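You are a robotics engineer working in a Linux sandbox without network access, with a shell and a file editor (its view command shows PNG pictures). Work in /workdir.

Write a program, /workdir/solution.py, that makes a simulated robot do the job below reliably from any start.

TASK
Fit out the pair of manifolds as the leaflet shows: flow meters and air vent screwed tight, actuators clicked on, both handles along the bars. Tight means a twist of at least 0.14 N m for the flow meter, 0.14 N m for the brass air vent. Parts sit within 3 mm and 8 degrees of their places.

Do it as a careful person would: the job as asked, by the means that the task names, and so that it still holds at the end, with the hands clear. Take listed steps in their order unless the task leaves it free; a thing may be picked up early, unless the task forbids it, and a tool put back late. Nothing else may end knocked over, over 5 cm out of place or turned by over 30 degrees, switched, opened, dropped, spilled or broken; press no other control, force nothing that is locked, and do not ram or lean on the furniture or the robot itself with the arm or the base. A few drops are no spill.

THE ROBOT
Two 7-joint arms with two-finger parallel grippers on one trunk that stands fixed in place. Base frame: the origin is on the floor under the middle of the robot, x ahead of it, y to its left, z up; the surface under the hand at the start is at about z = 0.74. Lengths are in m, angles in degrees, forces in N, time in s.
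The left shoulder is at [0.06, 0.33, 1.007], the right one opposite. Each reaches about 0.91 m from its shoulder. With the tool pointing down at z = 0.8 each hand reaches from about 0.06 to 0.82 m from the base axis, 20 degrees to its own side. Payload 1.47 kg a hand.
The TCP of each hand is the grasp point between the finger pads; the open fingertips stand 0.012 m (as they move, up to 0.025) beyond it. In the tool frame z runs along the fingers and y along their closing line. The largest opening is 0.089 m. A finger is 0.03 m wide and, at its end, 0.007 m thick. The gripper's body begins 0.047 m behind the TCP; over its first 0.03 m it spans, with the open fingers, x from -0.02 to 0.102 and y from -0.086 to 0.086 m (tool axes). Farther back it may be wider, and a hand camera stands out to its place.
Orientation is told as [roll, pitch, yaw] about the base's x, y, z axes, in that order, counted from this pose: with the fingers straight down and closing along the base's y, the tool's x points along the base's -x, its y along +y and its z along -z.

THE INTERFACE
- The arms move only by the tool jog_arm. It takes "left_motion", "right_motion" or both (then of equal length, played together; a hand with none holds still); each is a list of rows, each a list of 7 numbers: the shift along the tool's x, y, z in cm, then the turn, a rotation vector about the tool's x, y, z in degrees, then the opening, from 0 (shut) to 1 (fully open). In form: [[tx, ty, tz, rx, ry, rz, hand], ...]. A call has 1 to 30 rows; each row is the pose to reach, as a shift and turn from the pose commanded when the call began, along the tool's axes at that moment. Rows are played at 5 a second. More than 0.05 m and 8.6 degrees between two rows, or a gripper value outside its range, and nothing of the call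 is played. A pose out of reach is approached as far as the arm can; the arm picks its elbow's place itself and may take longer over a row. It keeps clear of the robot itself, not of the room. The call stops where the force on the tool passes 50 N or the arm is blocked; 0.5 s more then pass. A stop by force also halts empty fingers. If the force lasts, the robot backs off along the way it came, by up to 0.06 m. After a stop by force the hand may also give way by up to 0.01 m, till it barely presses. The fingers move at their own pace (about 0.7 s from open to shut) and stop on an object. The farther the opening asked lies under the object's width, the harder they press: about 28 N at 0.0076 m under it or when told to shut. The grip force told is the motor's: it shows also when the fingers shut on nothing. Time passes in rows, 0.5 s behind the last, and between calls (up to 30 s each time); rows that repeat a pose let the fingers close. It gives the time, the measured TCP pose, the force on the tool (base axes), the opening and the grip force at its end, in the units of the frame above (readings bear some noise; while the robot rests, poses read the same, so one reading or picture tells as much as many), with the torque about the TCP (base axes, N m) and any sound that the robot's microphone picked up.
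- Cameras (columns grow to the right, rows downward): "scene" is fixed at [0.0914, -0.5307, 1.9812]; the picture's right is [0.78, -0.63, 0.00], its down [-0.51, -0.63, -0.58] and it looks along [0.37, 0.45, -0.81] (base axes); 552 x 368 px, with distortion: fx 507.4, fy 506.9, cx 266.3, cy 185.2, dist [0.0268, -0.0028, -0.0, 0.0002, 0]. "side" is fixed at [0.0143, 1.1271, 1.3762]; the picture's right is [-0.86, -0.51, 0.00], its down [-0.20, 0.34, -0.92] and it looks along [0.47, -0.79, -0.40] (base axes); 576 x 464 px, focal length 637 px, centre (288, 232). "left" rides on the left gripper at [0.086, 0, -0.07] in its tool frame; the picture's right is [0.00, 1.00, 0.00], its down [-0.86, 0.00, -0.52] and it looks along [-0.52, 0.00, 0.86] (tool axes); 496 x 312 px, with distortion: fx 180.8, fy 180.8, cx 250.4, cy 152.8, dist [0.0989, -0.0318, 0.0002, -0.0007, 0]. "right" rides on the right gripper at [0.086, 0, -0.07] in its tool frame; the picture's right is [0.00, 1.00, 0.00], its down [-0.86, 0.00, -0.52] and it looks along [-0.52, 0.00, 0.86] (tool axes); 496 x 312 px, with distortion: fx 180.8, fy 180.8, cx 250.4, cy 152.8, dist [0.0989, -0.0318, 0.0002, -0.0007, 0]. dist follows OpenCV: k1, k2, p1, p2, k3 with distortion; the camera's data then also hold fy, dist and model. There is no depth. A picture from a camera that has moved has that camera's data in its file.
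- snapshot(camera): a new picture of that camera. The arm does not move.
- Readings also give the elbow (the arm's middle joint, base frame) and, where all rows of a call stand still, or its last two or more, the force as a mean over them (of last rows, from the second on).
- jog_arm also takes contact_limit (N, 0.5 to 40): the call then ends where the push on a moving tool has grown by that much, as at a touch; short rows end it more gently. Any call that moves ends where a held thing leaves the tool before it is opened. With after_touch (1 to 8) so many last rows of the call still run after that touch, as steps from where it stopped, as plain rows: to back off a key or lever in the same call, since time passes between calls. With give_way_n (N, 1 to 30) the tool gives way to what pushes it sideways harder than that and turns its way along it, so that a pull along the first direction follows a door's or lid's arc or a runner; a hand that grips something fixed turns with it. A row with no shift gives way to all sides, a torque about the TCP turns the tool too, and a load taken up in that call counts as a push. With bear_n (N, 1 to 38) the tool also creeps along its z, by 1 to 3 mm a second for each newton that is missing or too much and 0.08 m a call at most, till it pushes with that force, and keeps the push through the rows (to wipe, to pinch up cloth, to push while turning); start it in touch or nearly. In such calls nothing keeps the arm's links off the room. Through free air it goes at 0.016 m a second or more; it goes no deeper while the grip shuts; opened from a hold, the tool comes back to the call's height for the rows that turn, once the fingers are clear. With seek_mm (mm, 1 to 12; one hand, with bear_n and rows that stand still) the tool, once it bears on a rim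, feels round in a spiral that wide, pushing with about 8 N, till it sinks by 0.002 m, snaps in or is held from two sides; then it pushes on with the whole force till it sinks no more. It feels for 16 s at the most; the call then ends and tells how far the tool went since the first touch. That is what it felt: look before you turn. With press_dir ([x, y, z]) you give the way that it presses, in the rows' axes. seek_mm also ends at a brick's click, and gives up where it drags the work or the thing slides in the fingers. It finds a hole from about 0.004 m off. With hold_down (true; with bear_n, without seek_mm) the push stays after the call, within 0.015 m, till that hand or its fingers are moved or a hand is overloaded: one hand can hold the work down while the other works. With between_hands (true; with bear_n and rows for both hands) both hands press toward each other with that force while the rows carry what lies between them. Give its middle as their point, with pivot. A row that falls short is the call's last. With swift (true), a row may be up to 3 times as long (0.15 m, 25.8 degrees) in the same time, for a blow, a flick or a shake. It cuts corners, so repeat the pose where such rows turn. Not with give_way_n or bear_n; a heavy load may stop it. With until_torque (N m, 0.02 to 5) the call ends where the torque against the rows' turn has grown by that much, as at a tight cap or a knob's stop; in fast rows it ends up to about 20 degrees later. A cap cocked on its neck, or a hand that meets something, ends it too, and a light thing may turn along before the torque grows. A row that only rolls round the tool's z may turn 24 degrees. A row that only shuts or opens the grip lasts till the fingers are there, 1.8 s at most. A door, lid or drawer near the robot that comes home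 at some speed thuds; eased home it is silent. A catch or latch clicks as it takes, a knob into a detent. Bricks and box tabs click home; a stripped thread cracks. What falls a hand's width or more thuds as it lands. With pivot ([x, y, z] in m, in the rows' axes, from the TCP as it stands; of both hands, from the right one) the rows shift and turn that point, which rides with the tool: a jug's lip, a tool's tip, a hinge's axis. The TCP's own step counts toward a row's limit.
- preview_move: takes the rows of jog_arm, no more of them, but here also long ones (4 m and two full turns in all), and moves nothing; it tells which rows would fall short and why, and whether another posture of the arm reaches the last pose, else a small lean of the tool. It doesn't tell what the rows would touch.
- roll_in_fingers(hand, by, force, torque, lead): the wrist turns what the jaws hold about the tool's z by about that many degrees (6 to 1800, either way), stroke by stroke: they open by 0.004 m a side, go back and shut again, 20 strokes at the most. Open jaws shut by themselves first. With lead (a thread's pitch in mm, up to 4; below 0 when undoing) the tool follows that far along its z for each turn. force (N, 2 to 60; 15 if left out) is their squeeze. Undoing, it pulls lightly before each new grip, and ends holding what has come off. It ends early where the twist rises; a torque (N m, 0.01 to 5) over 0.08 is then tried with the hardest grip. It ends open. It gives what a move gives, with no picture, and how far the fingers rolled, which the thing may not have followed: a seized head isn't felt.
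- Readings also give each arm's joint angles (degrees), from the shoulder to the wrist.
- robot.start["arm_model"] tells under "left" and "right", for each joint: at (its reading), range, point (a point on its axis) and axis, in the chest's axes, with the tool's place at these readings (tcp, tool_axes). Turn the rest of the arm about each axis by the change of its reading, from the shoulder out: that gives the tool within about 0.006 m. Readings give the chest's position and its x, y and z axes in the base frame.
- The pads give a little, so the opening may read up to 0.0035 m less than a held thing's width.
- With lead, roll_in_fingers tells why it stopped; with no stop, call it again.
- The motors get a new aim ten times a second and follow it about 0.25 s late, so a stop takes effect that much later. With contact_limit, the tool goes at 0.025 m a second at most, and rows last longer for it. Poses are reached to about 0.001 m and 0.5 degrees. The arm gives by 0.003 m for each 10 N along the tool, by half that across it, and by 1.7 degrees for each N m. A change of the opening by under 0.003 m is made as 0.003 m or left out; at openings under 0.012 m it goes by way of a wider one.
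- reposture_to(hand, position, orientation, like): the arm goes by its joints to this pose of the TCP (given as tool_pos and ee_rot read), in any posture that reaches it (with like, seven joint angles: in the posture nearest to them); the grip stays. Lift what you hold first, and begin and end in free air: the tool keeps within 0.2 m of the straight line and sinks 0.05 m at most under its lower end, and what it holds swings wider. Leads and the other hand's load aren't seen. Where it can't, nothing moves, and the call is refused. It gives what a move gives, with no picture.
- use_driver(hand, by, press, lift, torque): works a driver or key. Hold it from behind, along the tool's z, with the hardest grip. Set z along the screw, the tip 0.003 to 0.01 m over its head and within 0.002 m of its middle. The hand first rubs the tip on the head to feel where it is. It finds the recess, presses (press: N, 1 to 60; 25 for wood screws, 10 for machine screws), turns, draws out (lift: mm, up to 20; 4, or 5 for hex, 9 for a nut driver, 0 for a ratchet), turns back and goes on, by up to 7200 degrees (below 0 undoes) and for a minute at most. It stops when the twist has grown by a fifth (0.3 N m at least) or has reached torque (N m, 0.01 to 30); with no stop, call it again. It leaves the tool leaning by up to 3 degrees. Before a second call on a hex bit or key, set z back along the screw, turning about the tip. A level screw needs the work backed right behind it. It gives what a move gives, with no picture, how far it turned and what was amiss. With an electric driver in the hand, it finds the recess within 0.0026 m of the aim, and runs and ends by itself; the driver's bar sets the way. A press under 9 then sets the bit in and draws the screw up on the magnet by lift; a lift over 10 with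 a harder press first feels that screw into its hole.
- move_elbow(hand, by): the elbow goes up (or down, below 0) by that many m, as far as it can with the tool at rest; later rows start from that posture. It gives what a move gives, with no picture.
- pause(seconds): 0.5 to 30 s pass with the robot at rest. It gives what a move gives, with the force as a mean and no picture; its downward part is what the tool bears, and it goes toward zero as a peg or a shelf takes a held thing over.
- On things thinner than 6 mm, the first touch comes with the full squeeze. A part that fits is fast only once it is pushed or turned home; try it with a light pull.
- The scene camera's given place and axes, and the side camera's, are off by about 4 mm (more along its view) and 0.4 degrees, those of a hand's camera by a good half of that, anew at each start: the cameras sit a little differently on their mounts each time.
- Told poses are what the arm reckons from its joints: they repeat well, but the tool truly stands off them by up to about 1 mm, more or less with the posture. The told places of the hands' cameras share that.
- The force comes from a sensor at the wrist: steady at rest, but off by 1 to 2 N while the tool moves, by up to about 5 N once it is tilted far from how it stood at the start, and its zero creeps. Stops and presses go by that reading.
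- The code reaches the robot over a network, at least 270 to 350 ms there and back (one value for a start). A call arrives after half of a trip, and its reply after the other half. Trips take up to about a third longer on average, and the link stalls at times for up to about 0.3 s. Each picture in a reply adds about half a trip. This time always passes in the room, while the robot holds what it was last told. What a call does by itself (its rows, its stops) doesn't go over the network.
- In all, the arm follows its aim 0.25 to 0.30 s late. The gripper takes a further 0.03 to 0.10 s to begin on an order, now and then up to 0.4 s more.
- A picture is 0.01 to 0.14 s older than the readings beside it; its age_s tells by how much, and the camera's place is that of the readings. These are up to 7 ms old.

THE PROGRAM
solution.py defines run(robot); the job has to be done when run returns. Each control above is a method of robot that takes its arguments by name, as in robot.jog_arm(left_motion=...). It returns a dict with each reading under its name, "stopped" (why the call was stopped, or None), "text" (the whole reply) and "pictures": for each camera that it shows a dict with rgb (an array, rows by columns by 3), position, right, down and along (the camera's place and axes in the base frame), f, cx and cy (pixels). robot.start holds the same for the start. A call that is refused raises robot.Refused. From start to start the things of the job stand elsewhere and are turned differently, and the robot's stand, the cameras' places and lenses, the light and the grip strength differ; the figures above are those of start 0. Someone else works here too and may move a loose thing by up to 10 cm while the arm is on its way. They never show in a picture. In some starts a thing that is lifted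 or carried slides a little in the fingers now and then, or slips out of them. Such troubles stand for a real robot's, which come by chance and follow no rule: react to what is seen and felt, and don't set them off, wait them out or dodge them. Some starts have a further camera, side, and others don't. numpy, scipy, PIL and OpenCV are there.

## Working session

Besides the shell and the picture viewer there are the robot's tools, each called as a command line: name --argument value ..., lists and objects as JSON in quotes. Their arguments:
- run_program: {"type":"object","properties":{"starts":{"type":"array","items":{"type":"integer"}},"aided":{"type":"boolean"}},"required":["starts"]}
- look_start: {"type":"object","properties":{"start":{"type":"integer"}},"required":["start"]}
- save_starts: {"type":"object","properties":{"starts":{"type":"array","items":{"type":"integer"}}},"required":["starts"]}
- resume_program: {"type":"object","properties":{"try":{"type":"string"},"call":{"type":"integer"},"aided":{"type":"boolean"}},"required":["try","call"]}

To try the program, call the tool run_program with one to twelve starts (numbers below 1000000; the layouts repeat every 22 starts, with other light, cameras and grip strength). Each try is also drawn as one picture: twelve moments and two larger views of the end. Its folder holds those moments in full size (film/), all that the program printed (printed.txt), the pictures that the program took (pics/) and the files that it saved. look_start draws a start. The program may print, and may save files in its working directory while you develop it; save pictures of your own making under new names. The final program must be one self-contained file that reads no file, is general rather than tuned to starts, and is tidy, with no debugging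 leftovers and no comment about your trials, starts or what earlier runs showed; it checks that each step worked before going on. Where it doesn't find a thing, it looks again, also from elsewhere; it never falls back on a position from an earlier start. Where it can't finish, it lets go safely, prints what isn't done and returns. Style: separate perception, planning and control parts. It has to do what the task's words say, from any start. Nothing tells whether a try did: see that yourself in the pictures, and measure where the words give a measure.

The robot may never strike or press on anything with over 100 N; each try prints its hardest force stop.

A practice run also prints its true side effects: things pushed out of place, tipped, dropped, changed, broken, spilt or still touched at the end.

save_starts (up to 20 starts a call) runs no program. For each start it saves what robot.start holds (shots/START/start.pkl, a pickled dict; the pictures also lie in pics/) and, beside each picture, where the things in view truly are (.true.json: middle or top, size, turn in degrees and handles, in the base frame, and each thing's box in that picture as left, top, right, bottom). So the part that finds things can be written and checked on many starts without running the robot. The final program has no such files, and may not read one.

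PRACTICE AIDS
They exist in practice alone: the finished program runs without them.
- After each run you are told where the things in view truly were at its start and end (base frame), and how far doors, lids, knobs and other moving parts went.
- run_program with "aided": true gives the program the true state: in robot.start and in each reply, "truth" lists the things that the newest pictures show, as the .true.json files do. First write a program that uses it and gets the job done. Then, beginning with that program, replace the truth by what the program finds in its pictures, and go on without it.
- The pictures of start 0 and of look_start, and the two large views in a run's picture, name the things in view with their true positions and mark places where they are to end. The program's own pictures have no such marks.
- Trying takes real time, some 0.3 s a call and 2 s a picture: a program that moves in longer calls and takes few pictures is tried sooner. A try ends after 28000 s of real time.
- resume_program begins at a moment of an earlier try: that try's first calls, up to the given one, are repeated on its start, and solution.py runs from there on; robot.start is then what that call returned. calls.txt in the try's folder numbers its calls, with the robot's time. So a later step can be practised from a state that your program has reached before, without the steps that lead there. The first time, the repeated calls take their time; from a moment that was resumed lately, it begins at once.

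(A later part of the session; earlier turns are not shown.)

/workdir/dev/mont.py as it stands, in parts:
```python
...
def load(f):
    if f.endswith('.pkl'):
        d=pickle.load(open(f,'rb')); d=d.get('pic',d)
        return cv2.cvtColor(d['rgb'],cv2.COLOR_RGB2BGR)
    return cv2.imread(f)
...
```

```bash
cd /workdir && cat dev/src/30_sketch.py dev/src/35_scene.py dev/src/38_closeups.py; cat dev/spy.py dev/build.py dev/lib.py dev/sh.sh
```

```text
@dataclass
class Match:
    """How a body at a pose bears out in a picture.

    gain is the area, in square millimetres, that it explains better than the
    known things do, and novelty that area's share of the whole. Of its pieces
    in its own colour, shown is the share that nothing hides and agreement the
    share that has the colour. spill is how much of that colour lies round it.
    """
    pose: Pose
    gain: float = 0.0
    novelty: float = 0.0
    shown: float = 0.0
    agreement: float = 0.0
    spill: float = 0.0


def widen(image, pixels):
    return cv2.dilate(image.astype(np.float32), np.ones((2 * pixels + 1, 2 * pixels + 1)))


class Sketch:
    """What a view ought to show: for each pixel, the nearest known surface and how well its colour fits."""

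    def __init__(self, view, bodies):
        self.view, self.eye, self.rays = view, view.eye, view.rays()
        self.depth = (TABLE_Z - self.eye[2]) / np.minimum(self.rays[..., 2], -1e-3)
        ground = self.eye[:2] + self.rays[..., :2] * self.depth[..., None]
        in_area = ((ground > WORK_AREA[0]) & (ground < WORK_AREA[1])).all(-1)
        self.fit = np.where(in_area, view.colours["table"], 1).astype(np.float32)
        for body in bodies:
            self.add(body)
        self.add(view.hand, HAND_MARGIN, coloured=False)

    def cast(self, body, grow=0.0):
        """The window round a body, and in it the depth and the number of the solid seen."""
        corners, size = body.corners(), np.array(self.depth.shape[::-1])
        ahead = self.view.camera().local(corners)[:, 2] > 0.005
        low, high = np.zeros(2, int), size * ahead.any()
        if ahead.all():
            pixels = self.view.project(corners)
            margin = 4 + 0.05 * np.ptp(pixels, axis=0).max()
            low, high = (np.clip(limit, 0, size).astype(int) for limit in (pixels.min(0) - margin, pixels.max(0) + margin))
        window = np.s_[low[1]:high[1], low[0]:high[0]]
        rays = self.rays[window]
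        hits = body.hits(self.eye, rays.reshape(-1, 3), grow).reshape(len(body.solids), *rays.shape[:2])
        return window, hits.min(0), hits.argmin(0)

    def add(self, body, grow=0.0, coloured=True):
        for piece in body.pieces():
            window, depth, _ = self.cast(piece, grow)
            nearer, colour = depth < self.depth[window], piece.solids[0].colour
            self.depth[window][nearer] = depth[nearer]
            self.fit[window][nearer] = self.view.colours[colour][window][nearer] if colour and coloured else 1

    def on_level(self, pixel, z):
        """Where a pixel's ray meets the level z."""
        ray = sample(self.rays, np.array([pixel]))[0]
        return self.eye + ray * (z - self.eye[2]) / min(ray[2], -1e-3)

    def judge(self, kind, pose):
        middle, colours = pose.apply(kind.mark), self.view.colours
        window, depth, number = self.cast(Body(kind.solids, pose))
        covered, shown = np.isfinite(depth), depth < self.depth[window]
        if not shown.any():
            return Match(pose)
        evidence, counted, own = np.zeros(depth.shape), np.zeros_like(shown), np.zeros_like(shown)
        for k, solid in enumerate(kind.solids):
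            if solid.colour:
                mask = covered & (number == k)
                evidence[mask] = colours[solid.colour][window][mask]
                counted |= mask & shown
                own |= mask & (solid.colour == kind.colour)
        profit = (1.3 * evidence - self.fit[window] - 0.3)[counted]
        halo = widen(covered, 4) > widen(covered, 1)
        framed = self.view.inside(self.view.project(pose.apply(kind.points))).mean()
        return Match(pose, gain=profit.sum() * (self.view.pixel_size(middle) / MM) ** 2,
                     novelty=profit.sum() / max(counted.sum(), 1),
                     shown=framed * (own & shown).sum() / max(own.sum(), 1),
                     agreement=widen(colours[kind.colour][window], 1)[own & shown].sum() / max((own & shown).sum(), 1),
                     spill=(colours[kind.colour] * (self.fit < 1))[window][halo].sum() / max(halo.sum(), 1))

    def slide(self, kind, pose, reach):
        """The pose, within reach of this one and on its level, at which a part explains most."""
        middle = pose.apply(kind.mark)
        (rows, columns), depth, number = self.cast(Body(kind.solids, pose))
        if not np.isfinite(depth).any():
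            return pose
        pad = int(np.ceil(reach / self.view.pixel_size(middle)))
        window = np.s_[max(rows.start - pad, 0):rows.stop + pad, max(columns.start - pad, 0):columns.stop + pad]
        free = self.depth[window] > np.median(depth[np.isfinite(depth)]) - 15 * MM
        gains = 0
        for k, solid in enumerate(kind.solids):
            if solid.colour:
                profit = (1.3 * self.view.colours[solid.colour][window] - self.fit[window] - 0.3) * free
                template = np.isfinite(depth) & (number == k)
                gains = gains + cv2.matchTemplate(profit.astype(np.float32), template.astype(np.float32), cv2.TM_CCORR)
        row, column = np.unravel_index(gains.argmax(), gains.shape)
        shift = np.array([window[1].start + column - columns.start, window[0].start + row - rows.start])
        return pose.moved(self.on_level(self.view.project(middle) + shift, middle[2]) - middle)

    def blobs(self, colour):
        """The middles of the patches of a colour that nothing known explains, the largest first."""
        mask = ((self.view.colours[colour] > 0.5) & (self.fit < 0.5)).astype(np.uint8)
        mask = cv2.morphologyEx(mask, cv2.MORPH_OPEN, np.ones((2, 2), np.uint8))
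        _, _, stats, middles = cv2.connectedComponentsWithStats(mask)
        depths = sample(self.depth.astype(np.float32), middles[1:], cv2.INTER_NEAREST)
        areas = stats[1:, cv2.CC_STAT_AREA] * (depths / self.view.focal[0] / MM) ** 2
        return [middles[1 + k] for k in np.argsort(-areas)[:10] if areas[k] > 60 and stats[1 + k, cv2.CC_STAT_AREA] > 10]


def spot_rack(view, bodies):
    """The pose of the wooden rack, if the view shows the whole of it."""
    sketch, level = Sketch(view, bodies), TABLE_Z + RACK_TOP * MM
    low = sketch.eye[2] + sketch.rays[..., 2] * sketch.depth < TABLE_Z + MM
    mask = (low & (view.colours["wood"] > 0.5) & (sketch.fit < 0.5)).astype(np.uint8)
    count, labels, stats, _ = cv2.connectedComponentsWithStats(cv2.morphologyEx(mask, cv2.MORPH_OPEN, np.ones((5, 5))))
    for label in 1 + np.argsort(-stats[1:, cv2.CC_STAT_AREA])[:3]:
        rays = sketch.rays[labels == label]
        places = sketch.eye[:2] + rays[:, :2] * (level - sketch.eye[2]) / rays[:, 2:]
        (x, y), size, yaw = cv2.minAreaRect((places / MM).astype(np.float32))
        if np.abs(np.sort(size)[::-1] - 2 * RACK[0].half[:2] / MM).max() < 25:
            pose = Pose.upright(x * MM, y * MM, TABLE_Z, yaw + 90 * (size[1] > size[0]))
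            return refine([view], Body(RACK, pose), pose, (8, 8, 0.1, 0.01, 0.01, 4), bodies, (5, 4, 3, 2))[0]
    return None



@dataclass(eq=False)
class Part:
    """A part and its pose. range is how near the camera was that last measured it."""
    kind: Kind
    pose: Pose
    range: float = np.inf
    seen: int = 0

    @property
    def body(self):
        return Body(self.kind.solids, self.pose)

    @property
    def middle(self):
        return self.pose.apply(self.kind.mark)


class Scene:
    """All that is known of where things are."""

    def __init__(self, manifold):
        self.manifold, self.rack = manifold, None
        self.loose, self.fitted = [], []
        self.looks = 0

    def furniture(self):
        bodies = [Body(MANIFOLD, self.manifold), Body(LEAFLET_STAND, self.manifold)]
        return bodies + ([Body(RACK, self.rack)] if self.rack else [])

    def bodies(self, without=None):
        return self.furniture() + [part.body for part in self.fitted + self.loose if part is not without]

    def missing(self, kind):
        return kind.count - sum(part.kind is kind for part in self.fitted + self.loose)

    def supports(self):
        """The level tops that a part can rest on besides the table."""
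        board, shelf = Body(MANIFOLD[:1], self.manifold), Body(LEAFLET_STAND[:1], self.manifold)
        return [board, shelf] + ([Body(RACK, self.rack)] if self.rack else [])

    def levels(self, place):
        """The heights at which a thing can rest at a place."""
        levels = [TABLE_Z]
        for support in self.supports():
            low, high = support.corners()[:, 2].min(), support.corners()[:, 2].max()
            if support.distance(np.array([place[0], place[1], high])) < MM:
                levels = levels * int(low > TABLE_Z + 0.02) + [high]
        return levels

    def update(self, view):
        """Check the loose parts against a view, drop those that are gone and add those that are new."""
        self.looks += 1
        if self.rack is None:
            self.rack = spot_rack(view, self.furniture())
        sketch = Sketch(view, self.furniture() + [part.body for part in self.fitted])
        for part in sorted(self.loose, key=lambda part: np.linalg.norm(part.middle - view.eye)):
            if self.follow(part, sketch):
                sketch.add(part.body)
            else:
                self.loose.remove(part)
        for colour in ("blue", "red", "dark", "brass") * 2:
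            for pixel in sketch.blobs(colour):
                self.discover(sketch, colour, pixel)

    def follow(self, part, sketch):
        """Measure a known part anew where the view allows it. False if the view shows that it is gone."""
        reach = np.linalg.norm(part.middle - sketch.eye)
        match = sketch.judge(part.kind, part.pose)
        if reach > SIGHT or match.shown < 0.6:
            return True
        slid = sketch.judge(part.kind, sketch.slide(part.kind, part.pose, 8 * MM))
        if np.linalg.norm(slid.pose.at - part.pose.at) > 3 * MM and slid.novelty > match.novelty + 0.15:
            match, part.range = slid, np.inf
        if match.agreement < 0.4 or match.novelty < 0.05:
            return False
        part.seen = self.looks
        if reach < 1.15 * part.range and match.shown > 0.8:
            _, rival = self.explain(sketch, part.kind.colour, sketch.view.project(part.middle))
            if rival.gain > 1.25 * match.gain and rival.novelty > match.novelty and rival.shown > 0.7:
                return False
            self.measure(part, match.pose, sketch.view)
        return True

    def measure(self, part, pose, view):
        """Refine the place and the turn of a resting part. Returns the share of its outline that fits."""
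        slack = (4, 4, 0.1, 0.1, 0.1, 8 if part.kind.period == 180 or pose.tilt > 10 else 0.1)
        frame = Pose(pose.apply(part.kind.mark))
        part.pose, share = refine([view], Body(part.kind.solids, pose), frame, slack, self.bodies(part))
        part.range = np.linalg.norm(part.middle - view.eye)
        if part.kind.period == 360 and pose.tilt < 60:
            part.pose = read_dial(view, part)
        return share

    def explain(self, sketch, colour, pixel):
        """The kind of standing part, and its match, that best explains a colour at a pixel."""
        options = [(kind, match) for kind in KINDS if kind.colour == colour for match in self.standing(sketch, kind, pixel)]
        return max(options, key=lambda option: option[1].gain, default=(None, Match(ORIGIN)))

    def discover(self, sketch, colour, pixel):
        """Add the standing part that makes a patch of colour, if one does."""
        kind, match = self.explain(sketch, colour, pixel)
        if match.shown < 0.7 or match.agreement < 0.45 or match.novelty < 0.12 or match.spill > 0.25:
            return
        part = Part(kind, match.pose, seen=self.looks)
        if self.measure(part, match.pose, sketch.view) < 0.45:
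            return
        if self.missing(kind) <= 0:
            unseen = [other for other in self.loose if other.kind is kind and other.seen < self.looks]
            if not unseen:
                return
            self.loose.remove(min(unseen, key=lambda other: np.linalg.norm(other.pose.at - part.pose.at)))
        self.loose.append(part)
        sketch.add(part.body)

    def standing(self, sketch, kind, pixel):
        """The ways in which a part may stand on the table or in the rack so as to show at a pixel."""
        options = [(TABLE_Z, 0.0)] + [(TABLE_Z + RACK_TOP * MM, RACK_HOLE * MM)] * kind.racked
        for level, sunk in options:
            middle = sketch.on_level(pixel, level - sunk + kind.mark[2])
            if np.linalg.norm(middle - sketch.eye) > SIGHT:
                continue
            for yaw in range(0, 180, 15) if kind.period == 180 else (0,):
                pose = Pose.upright(middle[0], middle[1], level - sunk, self.manifold.yaw + yaw)
                pose = sketch.slide(kind, sketch.slide(kind, pose, 20 * MM), 5 * MM)
                if np.isclose(self.levels(pose.at), level, atol=2 * MM).any():
                    yield sketch.judge(kind, pose)


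def read_dial(view, part):
    """A thermometer's pose, turned about its axis so that x points to the top of its dial."""
    angles = np.arange(0, 360, 3)
    spokes = np.array([turn("z", angle)[:, 0] for angle in angles])[:, None] * np.arange(3, 10)[:, None] * MM
    shades = sample(view.image, view.project(part.pose.apply(spokes + [0, 0, 27.6 * MM]))).mean(1)
    other = 0 if part.kind.colour == "blue" else 2
    darkness = -cv2.GaussianBlur(np.tile(shades[:, [1, other]].mean(1), 3)[None], (0, 0), 1.5)[0, len(angles):-len(angles)]
    return part.pose @ Pose.upright(0, 0, 0, angles[darkness.argmax()] - NEEDLE)



def sight_standing(view, part, others):
    """The pose of a part that stands between the fingers."""
    slack = (2, 2, 0.1, 0.3, 0.3, 4 if part.kind.period == 180 else 0.01)
    pose, share = refine([view], part.body, Pose(part.middle), slack, others, (4, 3, 2, 1.5))
    return pose if share > 0.4 else part.pose


def sight_held(view, load, others, doubt):
    """A held part's pose in the tool frame. doubt is how many millimetres it may have slid down."""
    def fit(drop):
        pose = (view.tool @ load.pose).raised(-drop * MM)
        frame = Pose(pose.apply([0, 0, np.mean(load.kind.band)]), turn("z", swing_and_heading(view.tool.axes)[1]))
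        slack = (0.7, 0.5, min(doubt, 2), 0.01, 1, 0.01)
        return refine([view], Body(load.kind.solids, pose), frame, slack, others, (3, 2, 1.5))

    drops = np.arange(0, 2 * doubt, 2.5)
    _, (pose, share) = max(((drop, fit(drop)) for drop in drops), key=lambda pair: pair[1][1] - 0.005 * pair[0])
    return view.tool.inverse() @ pose if share > 0.4 else load.pose


def sight_slot(view, scene, slot, *carried):
    """The manifold's pose as the outlines round one slot show it."""
    near = [s for s in MANIFOLD if np.linalg.norm(s.pose.at[:2] - slot.place.at[:2]) < 75 * MM and s.edges]
    hiding = [Body([s for s in MANIFOLD if s not in near], scene.manifold), *scene.bodies()[1:], *carried]
    frame = scene.manifold @ slot.place
    pose, share = refine([view], Body(near, scene.manifold), frame, (1, 1, 0.1, 0.01, 0.01, 0.1), hiding)
    return pose if share > 0.3 else scene.manifold


def sight_fitted(view, part, others):
    """How far a part stands above the pose at which it is expected; None if it is not there."""
    match = Sketch(view, others).judge(part.kind, part.pose)
    if match.shown > 0.3 and match.agreement < 0.3:
        return None
    slack = (0.3, 0.3, 4, 0.01, 0.01, 0.01)
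    pose, _ = refine([view], part.body, Pose(part.middle), slack, others, (6, 4, 3, 2, 1.5))
    return pose.at[2] - part.pose.at[2]
_S = {'n': RESUME['n'] if RESUME else 0, 't': 0, 'truth': [], 'depth': 0, 'job': None, 'real': _time.time()}
_log = open('log.txt', 'w', buffering=1); _rec = open('rec.pkl', 'wb')
def _say(*a): print(' ' * _S['depth'] + ' '.join(str(x) for x in a), file=_log)
def _mm(v, d=1): return '[' + ' '.join(f'{x*1000:.{d}f}' for x in np.ravel(v)) + ']'
def _att(p):
    s, h = swing_and_heading(p.axes); return f'h{h:.0f} l{np.linalg.norm(s):.0f}'
_call = Link.call
def _spy_call(self, control, **kw):
    try: r = _call(self, control, **kw)
    except Mishap as e: _say('REFUSED', control, e); raise
    _S['n'] += 1; _S['t'] = self.readings['time']
    if control == 'snapshot':
        _S['truth'] = r.get('truth', []); _say(f"#{_S['n']} snapshot {kw['camera']}"); return r
    h = kw.get('hand') or ('left' if 'left_motion' in kw else 'right'); L = self.readings
    rows = kw.get(h + '_motion', [])
    ex = [l for l in r['text'].split('\n') if not l.startswith(('left_', 'right_', 'chest', 'time', 'stops so far')) and 'joints allow' not in l]
    ex = ' | '.join(ex).split('; the commanded')[0].replace('the force on the tool changed by as much as was asked', 'TOUCH').replace('the torque grew by the amount asked', 'TORQUE')
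    T = Pose(np.array(L[h + '_tool_pos']), Rotation.from_euler('xyz', L[h + '_ee_rot'], degrees=True).as_matrix() @ TOOL_DOWN)
    _say(f"#{_S['n']} t{L['time']:.0f} {h[0]} {control[:3]}{len(rows)}", *[f'{k[:3]}={v}' for k, v in kw.items() if k in ('contact_limit', 'until_torque')], _mm(T.at), _att(T),
         'F', L[h + '_ft_force'], 'Tz', L[h + '_wrist_torque'][2], f"o{L[h + '_opening']*1000:.1f}", ex[:200])
    if 'heard' in ex and 'snap' not in ex: print('HEARD', _S['n'], ex[:80])
    return r
Link.call = _spy_call
_vinit = View.__init__
def _spy_view(self, picture, opening, calibration):
    _vinit(self, picture, opening, calibration)
    self._pic = {k: v for k, v in picture.items() if k != 'rgb'}; self._opening = opening
View.__init__ = _spy_view
_look = Arm.look
def _spy_look(self):
    v = _look(self); v._file = f"{_S['n']:03d}_{self.hand}.png"; return v
Arm.look = _spy_look
_TN = {'lock ring': 'red lock ring', 'actuator': 'valve actuator', 'red handle': 'red butterfly handle', 'blue handle': 'blue butterfly handle'}
def _true(kind, pose):
    ts = [t for t in _S['truth'] if t['name'] == _TN.get(kind.name, kind.name)]
    if not ts: return ''
    mid = pose.apply([0, 0, kind.points[:, 2].max() / 2])
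    t = min(ts, key=lambda t: np.linalg.norm(t['centre'] - mid))
    return f"true-est {_mm([*(t['centre'] - mid)[:2], t['foot_top_z'][0] - pose.apply(kind.points)[:, 2].min()])} tilt {t['tilt']}/{pose.tilt:.1f} yaw {t['yaw']:.0f}/{pose.yaw:.0f}"
_refine = refine
def refine(*a, **k):
    r = _refine(*a, **k); _S['share'] = r[1]; return r
def _record(name, describe, owner=None):
    f = getattr(owner, name) if owner else globals()[name]
    def g(*a, **k):
        before = plain(a); t = _time.process_time(); r = f(*a, **k)
        _pk.dump((name, _S['n'], before, plain(r), _S['truth']), _rec); _rec.flush()
        _say('*', name, describe(r, *a), f'({_time.process_time() - t:.1f}s)')
        return r
    if owner: setattr(owner, name, g)
    else: globals()[name] = g
def _d(a, b): return f'd{_mm(b.at - a.at, 2)} r{np.round(turn_vector(b.axes @ a.axes.T), 1)}'
_record('sight_standing', lambda r, v, p, o: f"{p.kind.name} {_d(p.pose, r) if r else None} sh{_S['share']:.2f} {_true(p.kind, r or p.pose)}")
_record('sight_held', lambda r, v, l, o, d: f"{l.kind.name} {_d(v.tool @ l.pose, v.tool @ r) if r else None} sh{_S['share']:.2f} {_true(l.kind, v.tool @ (r or l.pose))}")
_record('sight_slot', lambda r, v, s, sl, *c: f"{_d(s.manifold @ sl.place, r @ sl.place)} sh{_S['share']:.2f}")
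_record('sight_fitted', lambda r, v, p, o: f"{r if r is None else round(r*1000,1)} sh{_S['share']:.2f} {_true(p.kind, p.pose)}")
_record('calibrate', lambda r, V, p: f"{_mm(r[0].at)} yaw {r[0].yaw:.2f} sh{r[1]:.2f} mount {np.round(V[-1].calibration.mount / MOUNT_UNITS, 2)}")
_record('update', lambda r, s, v: f"missing { {k.name: s.missing(k) for k in KINDS if s.missing(k)} } rack {s.rack and _mm(s.rack.at, 0)}", Scene)
def _trace(owner, name, describe=lambda *a: '', result=None):
    f = getattr(owner, name)
    def g(self, *a, **k):
        if not result: _say('>', name, describe(*a))
        _S['depth'] += 1; t = _time.process_time()
        try: r = f(self, *a, **k)
        except Mishap as e: _say('!', name, e); raise
        finally: _S['depth'] -= 1
        if result: _say('*', name, result(r), f'({_time.process_time() - t:.1f}s)')
        return r
    setattr(owner, name, g)
for _n in ('take', 'seat', 'insert', 'screw', 'click', 'park'): _trace(Job, _n)
_trace(Arm, 'snug')
_trace(Arm, 'lower', result=lambda r: f'{r*1000:.1f}')
_trace(Planner, 'fetch', result=lambda f: f"{f.hand} {f.part.kind.name} {_mm(f.part.pose.at)} tilt{f.part.pose.tilt:.0f} lean{f.grip.lean} spin{f.grip.spin} rise{f.grip.rise*1000:.0f} shift{f.grip.shift*1000:.0f} back{f.back*1000:.0f}")
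_trace(Planner, 'stance', result=lambda r: f"{r[0]} {_att(r[1])} sweep{r[2]}")
_fill = Job.fill
def _spy_fill(self, slot):
    _say(f"===== {slot.name} n{_S['n']} t{_S['t']:.0f} real{_time.time() - _S['real']:.0f}")
    st = {'n': _S['n'], 'scene': plain(self.scene), 'busy': self.busy,
          'slots': [(s.done, self.scene.fitted.index(s.part) if s.part else None) for s in self.slots],
          'arms': {h: (a.calibration.mount, a.calibration.table, a.width, plain(a.load)) for h, a in self.arms.items()}}
    _pk.dump(st, open(f"state_{_S['n']}.pkl", 'wb'))
    return _fill(self, slot)
Job.fill = _spy_fill
if RESUME:
    def _restore(self):
        self.scene = unplain(RESUME['scene']); self.busy = RESUME['busy']
        for s, (done, k) in zip(self.slots, RESUME['slots']): s.done, s.part = done, None if k is None else self.scene.fitted[k]
        for h, (m, t, w, l) in RESUME['arms'].items():
            a = self.arms[h]; a.calibration.mount, a.calibration.table, a.width, a.load = m, t, w, unplain(l)
        self.slots = [s for s in self.slots if not s.done]
        self.planner = Planner(self.scene, {h: a.reach for h, a in self.arms.items()})
    Job.find_manifold = _restore
    _linit = Link.__init__
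    def _spy_linit(self, robot):
        _linit(self, robot); self.readings.setdefault('arm_model', {h: {'point': [[0.06, s * 0.33, 0]]} for h, s in (('left', 1), ('right', -1))})
        if 'left_tool_pos' not in self.readings: self.readings.update(robot.pause(seconds=0.5)); _S['n'] += 1
    Link.__init__ = _spy_linit
if ONLY:
    _leaflet = leaflet
    _work = Job.work
    def _spy_work(self):
        fm = self.find_manifold
        def g(): fm(); self.slots = [s for s in self.slots if any(o in s.name for o in ONLY)]
        self.find_manifold = g; return _work(self)
    Job.work = _spy_work
_run = run
def run(robot):
    try: _run(robot)
    finally: print(f"calls {_S['n']} sim {_S['t']:.0f} s real {_time.time() - _S['real']:.0f} s cpu {_time.process_time():.0f} s")
"""build.py final | dev [state.pkl] [only=a,b] [extra=file]"""
import sys,glob,base64
src=''.join(open(f).read() for f in sorted(glob.glob('/workdir/dev/src/*.py')))
if sys.argv[1]!='final':
    st=[a for a in sys.argv[2:] if a.endswith('.pkl')]; only=[a[5:].split(',') for a in sys.argv[2:] if a.startswith('only=')]
    src+=open('/workdir/dev/plain.py').read()
    src+='import base64\nRESUME = '+(f'_pk.loads(base64.b64decode({base64.b64encode(open(st[0],"rb").read())!r}))' if st else 'None')+f'\nONLY = {only[0] if only else None}\n'
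    src+=open('/workdir/dev/spy.py').read()
    for a in sys.argv[2:]:
        if a.startswith('extra='): src+=open(a[6:]).read()
open('/workdir/solution.py','w').write(src); compile(src,'solution.py','exec'); print(len(src.split('\n')),'lines')
import sys,pickle,glob,time,os
exec(''.join(open(f).read() for f in sorted(glob.glob('/workdir/dev/src/*.py'))))
def tool_of(r,h): return Pose(np.array(r[h+'_tool_pos']),Rotation.from_euler('xyz',r[h+'_ee_rot'],degrees=True).as_matrix()@TOOL_DOWN)
def survey(start):
    data,o=pickle.load(open(glob.glob(f'/workdir/runs/01[23]_start{start}/survey.pkl')[0],'rb'))
    C={'left':Calibration(),'right':Calibration()}
    V={'left':[],'right':[]}; truth={}
    for h,p,r in data:
        V[h].append(View(p,0.0887,C[h]))
        for t in r['truth']: truth[(t['name'],tuple(t['centre']))]=t
    for h in V: C[h].table=table_colour(V[h][:1])
    f=f'/tmp/cal{start}.pkl'; M=None
    if os.path.exists(f):
        at,ax,C['left'].mount,C['right'].mount=pickle.load(open(f,'rb')); M=Pose(at,ax)
    return V,list(truth.values()),M
def draw(v,bodies,sc=3,all_edges=False,col=(0,255,0)):
    im=cv2.resize((255*(v.image/255)**0.75).astype(np.uint8)[...,::-1],None,fx=sc,fy=sc,interpolation=cv2.INTER_CUBIC)
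    for b in bodies:
        if all_edges:
            import copy
            S=[copy.copy(s) for s in b.solids]
            for s in S: s.edges='tsb' if isinstance(s,Tube) else 'a'
            b=Body(S,b.pose)
        p,_=b.outline(v.eye,max(0.001,2*v.pixel_size(b.pose.at))); p=b.pose.apply(p); p=p[v.inside(v.project(p))]
        for q in (v.project(p)+0.5)*sc-0.5: cv2.circle(im,(int(round(q[0])),int(round(q[1]))),1,col,-1)
    return im
KN=lambda:{'red lock ring':RING,'flow meter':FLOW_METER,'valve actuator':ACTUATOR,'red thermometer':RED_THERMOMETER,'blue thermometer':BLUE_THERMOMETER,'red butterfly handle':RED_HANDLE,'blue butterfly handle':BLUE_HANDLE}
def true_parts(T):
    K=KN()
    P=[(K[t['name']],Pose.upright(*t['centre'][:2],t['foot_top_z'][0],t['yaw'])) for t in T if t['name'] in K]
    b=np.array([t['centre'] for t in T if t['name']=='blue thermometer'][0]); r=np.array([t['centre'] for t in T if t['name']=='red thermometer'][0])
    fm=np.mean([t['centre'] for t in T if t['name']=='flow meter'],0)
    RP=Pose.upright(*((b+r)/2)[:2],TABLE_Z,bearing((b+r)/2-fm))
    P.append((VENT,RP@Pose.upright(0.07,0,0.0105)))
    return P,RP@Pose.upright(-0.035,0,0)
def crop(v,point,half,bodies=(),size=300,all_edges=False):
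    c=v.project(point); r=half/v.pixel_size(point); sc=size/(2*r)
    A=np.array([[sc,0,size/2-sc*c[0]],[0,sc,size/2-sc*c[1]]])
    im=cv2.warpAffine((255*(v.image/255)**0.75).astype(np.uint8)[...,::-1],A,(size,size),flags=cv2.INTER_CUBIC)
    import copy
    for b in bodies:
        if all_edges:
            S=[copy.copy(s) for s in b.solids]
            for s in S: s.edges=('tsbi' if s.bore else 'tsb') if isinstance(s,Tube) else 'a'
            b=Body(S,b.pose)
        p,_=b.outline(v.eye,0.002); p=b.pose.apply(p)
        for q in v.project(p)*sc+A[:,2]: cv2.circle(im,(int(round(q[0])),int(round(q[1]))),1,(0,255,0),-1)
    return im
def sheet(ims,cols,name='v/a.png'):
    ims=list(ims)
    while len(ims)%cols: ims.append(np.zeros_like(ims[0]))
    cv2.imwrite(name,np.vstack([np.hstack(ims[i:i+cols]) for i in range(0,len(ims),cols)]))
exec(open('/workdir/dev/plain.py').read())
def records(folder,names=None):
    folder=f'/workdir/runs/{folder}'
    with open(folder+'/rec.pkl','rb') as f:
        while True:
            try: name,n,args,res,truth=pickle.load(f)
            except (EOFError,pickle.UnpicklingError): return
            if names is None or name in names: yield name,n,unplain(args,folder),unplain(res,folder),truth
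S () 
{ 
    awk -v a="$2" -v b="$3" '{ if (match($0,/#[0-9]+/)) n=substr($0,RSTART+1,RLENGTH-1)+0; if (n>=a && n<=b) print }' runs/$1/log.txt | cut -c1-${4:-170} | sed 's/stopped in row \([0-9]*\) ([a-z]* hand):/r\1/'
}
```

View /workdir/start0/pics/000_scene.png

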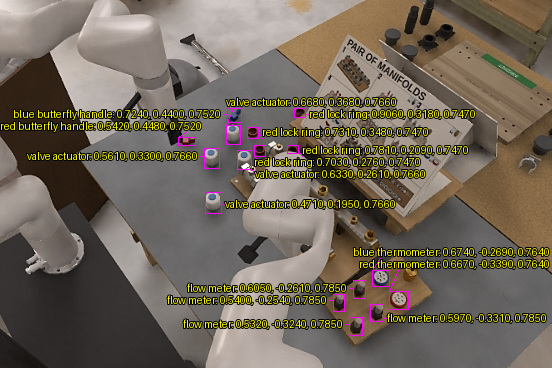

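View /workdir/start0/pics/000_side.png

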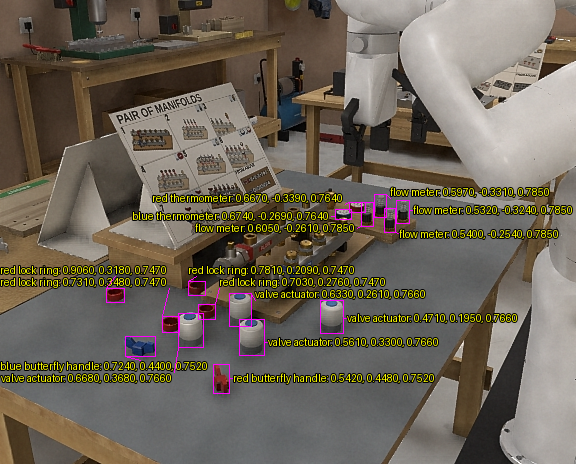

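```bash
cd /workdir && ls runs shots | tr '\n' ' '; ls runs/018_start0 runs/018_start0/film; python - <<'E'
import pickle
s=pickle.load(open('shots/22/start.pkl','rb'))
print(s.keys())
import pprint
for h in ('left','right'): pprint.pprint(s['arm_model'][h],width=200)
print(s['text'][:1500])
E
cat dev/plain.py; cat /tmp/p1.py
```

```text
runs: 003_start3 004_start3 005_start0 006_start0 007_start0 008_start0 009_start0 010_start0 011_start0 012_start22 012_start23 012_start24 012_start25 012_start26 012_start27 012_start28 012_start29 012_start30 012_start31 012_start32 013_start33 013_start34 013_start35 013_start36 013_start37 013_start38 013_start39 013_start40 013_start41 013_start42 013_start43 014_start0 015_start0 016_start0 017_start0 018_start0 018_start1 018_start2 018_start4  shots: 0 1 10 11 12 13 14 15 16 17 18 19 2 20 21 3 4 5 6 7 8 9 runs/018_start0:
calls.txt
film
film.png
log.txt
pics
printed.txt
rec.pkl
solution.py
state_133.pkl
state_181.pkl
state_262.pkl
state_307.pkl
state_327.pkl
state_33.pkl
state_359.pkl
state_369.pkl
state_375.pkl
state_381.pkl
state_387.pkl
state_393.pkl
state_401.pkl
state_421.pkl
state_452.pkl
state_487.pkl
state_519.pkl
state_548.pkl
state_583.pkl
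state_658.pkl
state_678.pkl
state_687.pkl
state_772.pkl
state_83.pkl
state_838.pkl
state_904.pkl
state_970.pkl

runs/018_start0/film:
00_0s.png
01_57s.png
02_110s.png
03_173s.png
04_284s.png
05_467s.png
06_720s.png
07_938s.png
08_1155s.png
09_1351s.png
10_1664s.png
11_1954s.png


# ---------------------------------------------------------------- dev only
import pickle as _pk, time as _time, os as _os
def plain(x):
    if isinstance(x, Pose): return ('~pose', x.at, x.axes)
    if isinstance(x, Kind): return ('~kind', x.name)
    if isinstance(x, Part): return ('~part', x.kind.name, plain(x.pose), x.range, x.seen)
    if isinstance(x, Slot): return ('~slot', x.name)
    if isinstance(x, View): return ('~view', x._pic, x._file, x._opening, x.calibration.mount.copy(), x.calibration.table)
    if isinstance(x, Scene): return ('~scene', plain(x.manifold), plain(x.rack), plain(x.loose), plain(x.fitted), x.looks)
    if isinstance(x, Body):
        for n, s in _SOLIDS().items():
            if x.solids is s: return ('~body', n, plain(x.pose))
        return None
    if isinstance(x, (list, tuple)): return [plain(y) for y in x]
    if isinstance(x, dict): return {k: plain(y) for k, y in x.items()}
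    return x
def _SOLIDS(): return {'M': MANIFOLD, 'L': LEAFLET_STAND, 'R': RACK, **{k.name: k.solids for k in KINDS}}
@lru_cache(maxsize=None)
def _pictures(folder):
    import glob, json
    return {(tuple(j['position']), j.get('age_s')): f[:-4] + 'png' for f in glob.glob(folder + '/pics/*.json') if 'true' not in f for j in [json.load(open(f))]}
def _picture_file(folder, pic): return _pictures(folder)[(tuple(float(p) for p in pic['position']), pic.get('age_s'))]
def unplain(x, folder=''):
    u = lambda y: unplain(y, folder)
    K = {k.name: k for k in KINDS}
    if isinstance(x, tuple):
        t = x[0]
        if t == '~pose': return Pose(x[1], x[2])
        if t == '~kind': return K[x[1]]
        if t == '~part': return Part(K[x[1]], u(x[2]), x[3], x[4])
        if t == '~slot': return [s for s in leaflet() if s.name == x[1]][0]
        if t == '~body': return Body(_SOLIDS()[x[1]], u(x[2]))
        if t == '~scene':
            s = Scene(u(x[1])); s.rack, s.loose, s.fitted, s.looks = u(x[2]), u(x[3]), u(x[4]), x[5]; return s
        if t == '~view':
            v = View({**x[1], 'rgb': cv2.imread(_picture_file(folder, x[1]))[..., ::-1]}, x[3], Calibration(x[4], x[5])); v._file = x[2]; return v
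    if isinstance(x, list): return [u(y) for y in x]
    if isinstance(x, dict): return {k: u(y) for k, y in x.items()}
    return x
exec(open('/workdir/dev/lib.py').read())
RE={'left':Reach(np.array([0.06,0.33,1.007])),'right':Reach(np.array([0.06,-0.33,1.007]))}
PARK={h:Pose(np.array([0.42,0.42*s,1.03]),attitude(0,0)) for h,s in (('left',1),('right',-1))}
for s in eval(sys.argv[1]):
    V,T,M=survey(s); P,R=true_parts(T); t=time.time()
    S=Scene(M); S.rack=R; S.loose=[Part(k,p if k.period!=360 else p@Pose.upright(0,0,0,90)) if k.period else Part(k,Pose(p.at,M.axes)) for k,p in P]
    PL=Planner(S,RE); out=[]; at=dict(PARK); nr=0
    def go(h,goal,cloud):
        global nr
        try: r=PL.route(h,at[h],goal,cloud); nr=max(nr,len(r))
        except Mishap as e: out.append('ROUTE!')
        at[h]=goal
    for sl in leaflet():
        if sl.base: sl.base.part=[p for p in S.fitted if p.kind is FLOW_METER and np.linalg.norm(p.pose.at-(M@sl.base.place).at)<0.02][0]
        try:
            f=PL.fetch(sl,[p for p in S.loose if p.kind is sl.kind])
        except Mishap as e: out.append(f'FAIL {sl.name}'); continue
        w=sl.kind.width
        c1=crowding(PL.room(f.part),w+PLAY,f.way())
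        go(f.hand,f.way()[-1],hand_cloud(w+PLAY))
        held=f.grip.tool.inverse(); S.loose.remove(f.part)
        a,c=PL.seating(f.hand,sl,held,PL.room(sl.base and sl.base.part))
        tool=M@sl.place@Pose.upright(0,0,0,a)@f.grip.tool
        go(f.hand,tool.raised(sl.top+HOVER),np.vstack([hand_cloud(w),held.apply(sl.kind.points)]))
        at[f.hand]=tool.raised(0.05)
        f.part.pose=M@sl.place; sl.part=f.part; S.fitted.append(f.part)
        o=f'{sl.name[0]}{sl.name[-1]}:{f.hand[0]}{f.grip.lean}'+(f'+{f.grip.rise*1000:.0f}' if f.grip.rise>0.003 else '')+'b'*bool(f.back)+(f's{f.grip.shift*1000:.0f}' if f.grip.shift else '')+(f'(gap{10-8*(c1/5)**.5:.1f})' if c1>1.2 else '')+(f'(s{c:.1f})' if c>2 else '')
        if sl.fastening=='thread':
            h,tl,sw=PL.stance(sl,f.hand); o+=f'/{h[0]}{180-tl.tilt:.0f}x{sw}'
            go(h,tl.raised(0.06),hand_cloud(w+PLAY))
        if sl.fastening=='click':
            h,tl=PL.pressing(f.part,f.hand); o+=f'/{h[0]}{180-tl.tilt:.0f}'
            go(h,tl.raised(HOVER),hand_cloud(0.0))
        out.append(o)
    print(s,'%.0fs'%(time.time()-t),nr,*out,flush=True)Traceback (most recent call last):
  File "<stdin>", line 2, in <module>
FileNotFoundError: [Errno 2] No such file or directory: 'shots/22/start.pkl'
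```

```bash
cd /workdir && python - <<'E'
import pickle
s=pickle.load(open('shots/0/start.pkl','rb'))
print(s.keys())
import pprint
for h in ('left','right'): pprint.pprint(s['arm_model'][h],width=200)
print(s['left_joint angles'], s['left_tool_pos'], s['left_elbow'])
E
head -c 1500 runs/018_start0/calls.txt; echo; grep -n "leant" runs/018_start0/log.txt | cut -c1-260
```

```text
dict_keys(['stopped', 'text', 'time', 'left_tool_pos', 'left_ee_rot', 'left_ft_force', 'left_wrist_torque', 'left_opening', 'left_grasp_force', 'left_joint angles', 'left_elbow', 'right_tool_pos', 'right_ee_rot', 'right_ft_force', 'right_wrist_torque', 'right_opening', 'right_grasp_force', 'right_joint angles', 'right_elbow', 'chest position', 'chest axes', 'pictures', 'arm_model'])
{'at': [84.68, -41.27, -44.97, 115.44, -27.98, 95.67, -135.15],
 'axis': [[0.0, 0.0, -1.0], [0.9957, 0.0928, 0.0], [0.0612, -0.6568, -0.7516], [0.6551, 0.5946, -0.4662], [-0.7063, 0.701, -0.0986], [0.7044, 0.7098, 0.0007], [-0.0004, -0.0007, 1.0]],
 'point': [[0.06, 0.33, 0.0], [0.06, 0.33, 0.0], [0.0421, 0.5224, 0.2202], [0.0816, 0.4981, 0.2447], [0.3443, 0.2885, 0.3466], [0.3443, 0.2885, 0.3466], [0.3983, 0.235, 0.2496]],
 'range': [[-175.0, 175.0], [-116.0, 118.0], [-175.0, 175.0], [-3.0, 181.0], [-175.0, 175.0], [-95.0, 178.0], [-175.0, 175.0]],
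 'slides': [False, False, False, False, False, False, False],
 'tcp': [0.3983, 0.2352, 0.0998],
 'tool_axes': [[-1.0, -0.0012, -0.0004], [-0.0012, 1.0, 0.0007], [0.0004, 0.0007, -1.0]]}
{'at': [84.21, -22.23, -50.26, 116.77, -17.27, 78.29, -140.33],
 'axis': [[0.0, 0.0, 1.0], [-0.9949, 0.1008, 0.0], [-0.0381, -0.3764, 0.9257], [-0.5643, 0.7726, 0.2909], [0.7534, 0.626, -0.2011], [-0.6391, 0.7692, 0.0001], [0.0014, 0.0013, -1.0]],
 'point': [[0.06, -0.33, 0.0], [0.06, -0.33, 0.0], [0.0488, -0.4403, 0.2712], [0.0921, -0.4134, 0.2839], [0.3763, -0.2072, 0.2875], [0.3763, -0.2072, 0.2875], [0.4349, -0.1585, 0.1907]],
 'range': [[-175.0, 175.0], [-116.0, 118.0], [-175.0, 175.0], [-3.0, 181.0], [-175.0, 175.0], [-95.0, 178.0], [-175.0, 175.0]],
 'slides': [False, False, False, False, False, False, False],
 'tcp': [0.4351, -0.1583, 0.0409],
 'tool_axes': [[-1.0, -0.0009, -0.0014], [-0.0009, 1.0, 0.0013], [0.0014, 0.0013, -1.0]]}
[84.7, -41.3, -45.0, 115.4, -28.0, 95.7, -135.2] [0.3984, 0.2353, 1.1067] [0.0808, 0.4981, 1.252]
1 3.4 s reposture_to
2 6.9 s reposture_to
3 10.4 s jog_arm
4 10.7 s snapshot
5 14.9 s jog_arm
6 15.3 s snapshot
7 19.4 s jog_arm
8 19.7 s snapshot
9 23.6 s jog_arm
10 23.9 s snapshot
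11 28.2 s jog_arm
12 28.6 s snapshot
13 31.4 s jog_arm
14 31.8 s snapshot
15 34.4 s jog_arm
16 35.4 s reposture_to
17 38.6 s jog_arm
18 39.7 s jog_arm
19 40.0 s snapshot
20 43.5 s jog_arm
21 43.9 s snapshot
22 47.3 s jog_arm
23 47.6 s snapshot
24 51.2 s jog_arm
25 51.6 s snapshot
26 56.8 s jog_arm
27 57.1 s snapshot
28 60.2 s jog_arm
29 60.6 s snapshot
30 63.6 s jog_arm
31 64.1 s snapshot
32 67.3 s jog_arm
33 67.7 s snapshot
34 71.8 s jog_arm
35 72.9 s reposture_to
36 75.3 s jog_arm
37 75.6 s snapshot
38 77.6 s jog_arm
39 81.0 s jog_arm
40 81.3 s snapshot
41 82.6 s jog_arm
42 83.9 s jog_arm
43 86.0 s jog_arm
44 87.3 s jog_arm
45 90.6 s jog_arm
46 91.0 s snapshot
47 92.5 s jog_arm
48 95.0 s jog_arm
49 96.2 s jog_arm
50 97.7 s jog_arm
51 99.7 s jog_arm
52 101.5 s jog_arm
53 103.1 s jog_arm
54 103.5 s snapshot
55 105.4 s jog_arm
56 109.7 s jog_arm
57 111.2 s reposture_to
58 115.3 s jog_arm
59 117.1 s jog_arm
60 117.4 s snapshot
61 119.4 s jog_arm
62 122.0 s jog_arm
63 127.3 s jog_arm
64 134.8 s jog_arm
65 142.1 s jog_arm
66 149.5 s jog_arm
67 156.8 s jog_arm
68 164.9 s jog_arm
69 172.9 s jog_arm
70 180.7 s jog_arm
71 188.2 s jog_arm
72 196.1 s jog_arm
73 203.7 s jog_arm
74 209.8 s jog_arm
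75 211.8 s jog_arm
76 214.1 s jog_arm
77 215.4 s jog_arm
78 216.9 s jog_arm
79 217.9 s jog_arm
80 219.1 s jog_ar
493: #367 t964 l jog16 con=7.0 [899.5 322.1 785.8] h-14 l61 F [-0.3, -0.2, -2.3] Tz -0.04 o42.0 the left forearm leant on something, up to 58 N | stopped in row 16 (left hand): the arm was blocked (forearm on something outside)
494: #368 t965 l jog1 [899.5 322.4 785.8] h-14 l61 F [-0.4, -0.2, -2.3] Tz -0.05 o42.0 the left forearm leant on something, up to 5 N
495: #369 t967 l jog7 [894.1 320.1 857.2] h-14 l60 F [-0.4, -0.1, -2.2] Tz -0.05 o42.0 the left forearm leant on something, up to 5 N
504: #373 t975 l jog16 con=7.0 [895.4 321.3 781.6] h-15 l61 F [-0.4, -0.4, -2.2] Tz -0.02 o42.0 the left forearm leant on something, up to 22 N | stopped in row 16 (left hand): the arm was blocked (forearm on something outside)
515: #379 t987 l jog16 con=7.0 [897.4 321.1 780.9] h-15 l60 F [-0.3, -0.2, -2.2] Tz -0.05 o42.0 the left forearm leant on something, up to 43 N | stopped in row 16 (left hand): the arm was blocked
526: #385 t999 l jog16 con=7.0 [896.4 320.3 780.1] h-14 l60 F [-0.5, -0.3, -2.1] Tz -0.04 o42.0 the left forearm leant on something, up to 21 N | stopped in row 16 (left hand): the arm was blocked (forearm on something outside)
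537: #391 t1011 l jog16 con=7.0 [897.3 321.2 780.5] h-14 l61 F [-0.6, -0.3, -2.3] Tz -0.01 o42.0 the left forearm leant on something, up to 23 N | stopped in row 16 (left hand): the arm was blocked (forearm on something outside)
538: #392 t1012 l jog1 [897.5 321.2 780.4] h-14 l61 F [-0.5, -0.2, -2.4] Tz -0.03 o42.0 the left forearm leant on something, up to 7 N
539: #393 t1014 l jog7 [894.1 320.4 857.0] h-14 l60 F [-0.3, -0.1, -2.3] Tz -0.04 o42.0 the left forearm leant on something, up to 6 N
548: #397 t1023 l jog16 con=7.0 [897.3 321.0 776.4] h-15 l61 F [-0.5, -0.1, -2.1] Tz -0.06 o42.0 the left forearm leant on something, up to 23 N
549: #398 t1024 l jog1 [895.9 323.5 775.7] h-14 l61 F [-0.3, -0.2, -2.2] Tz -0.04 o42.0 the left forearm leant on something, up to 30 N
550: #399 t1025 l jog1 [896.6 321.4 771.2] h-14 l60 F [-0.2, 0.0, -2.3] Tz -0.06 o42.0 the left forearm leant on something, up to 51 N | stopped in row 1 (left hand): the arm was blocked (forearm on something outside)
551: #400 t1026 l jog1 [897.0 322.0 771.5] h-14 l60 F [-0.4, -0.4, -2.3] Tz -0.01 o42.0 the left forearm leant on something, up to 7 N
```

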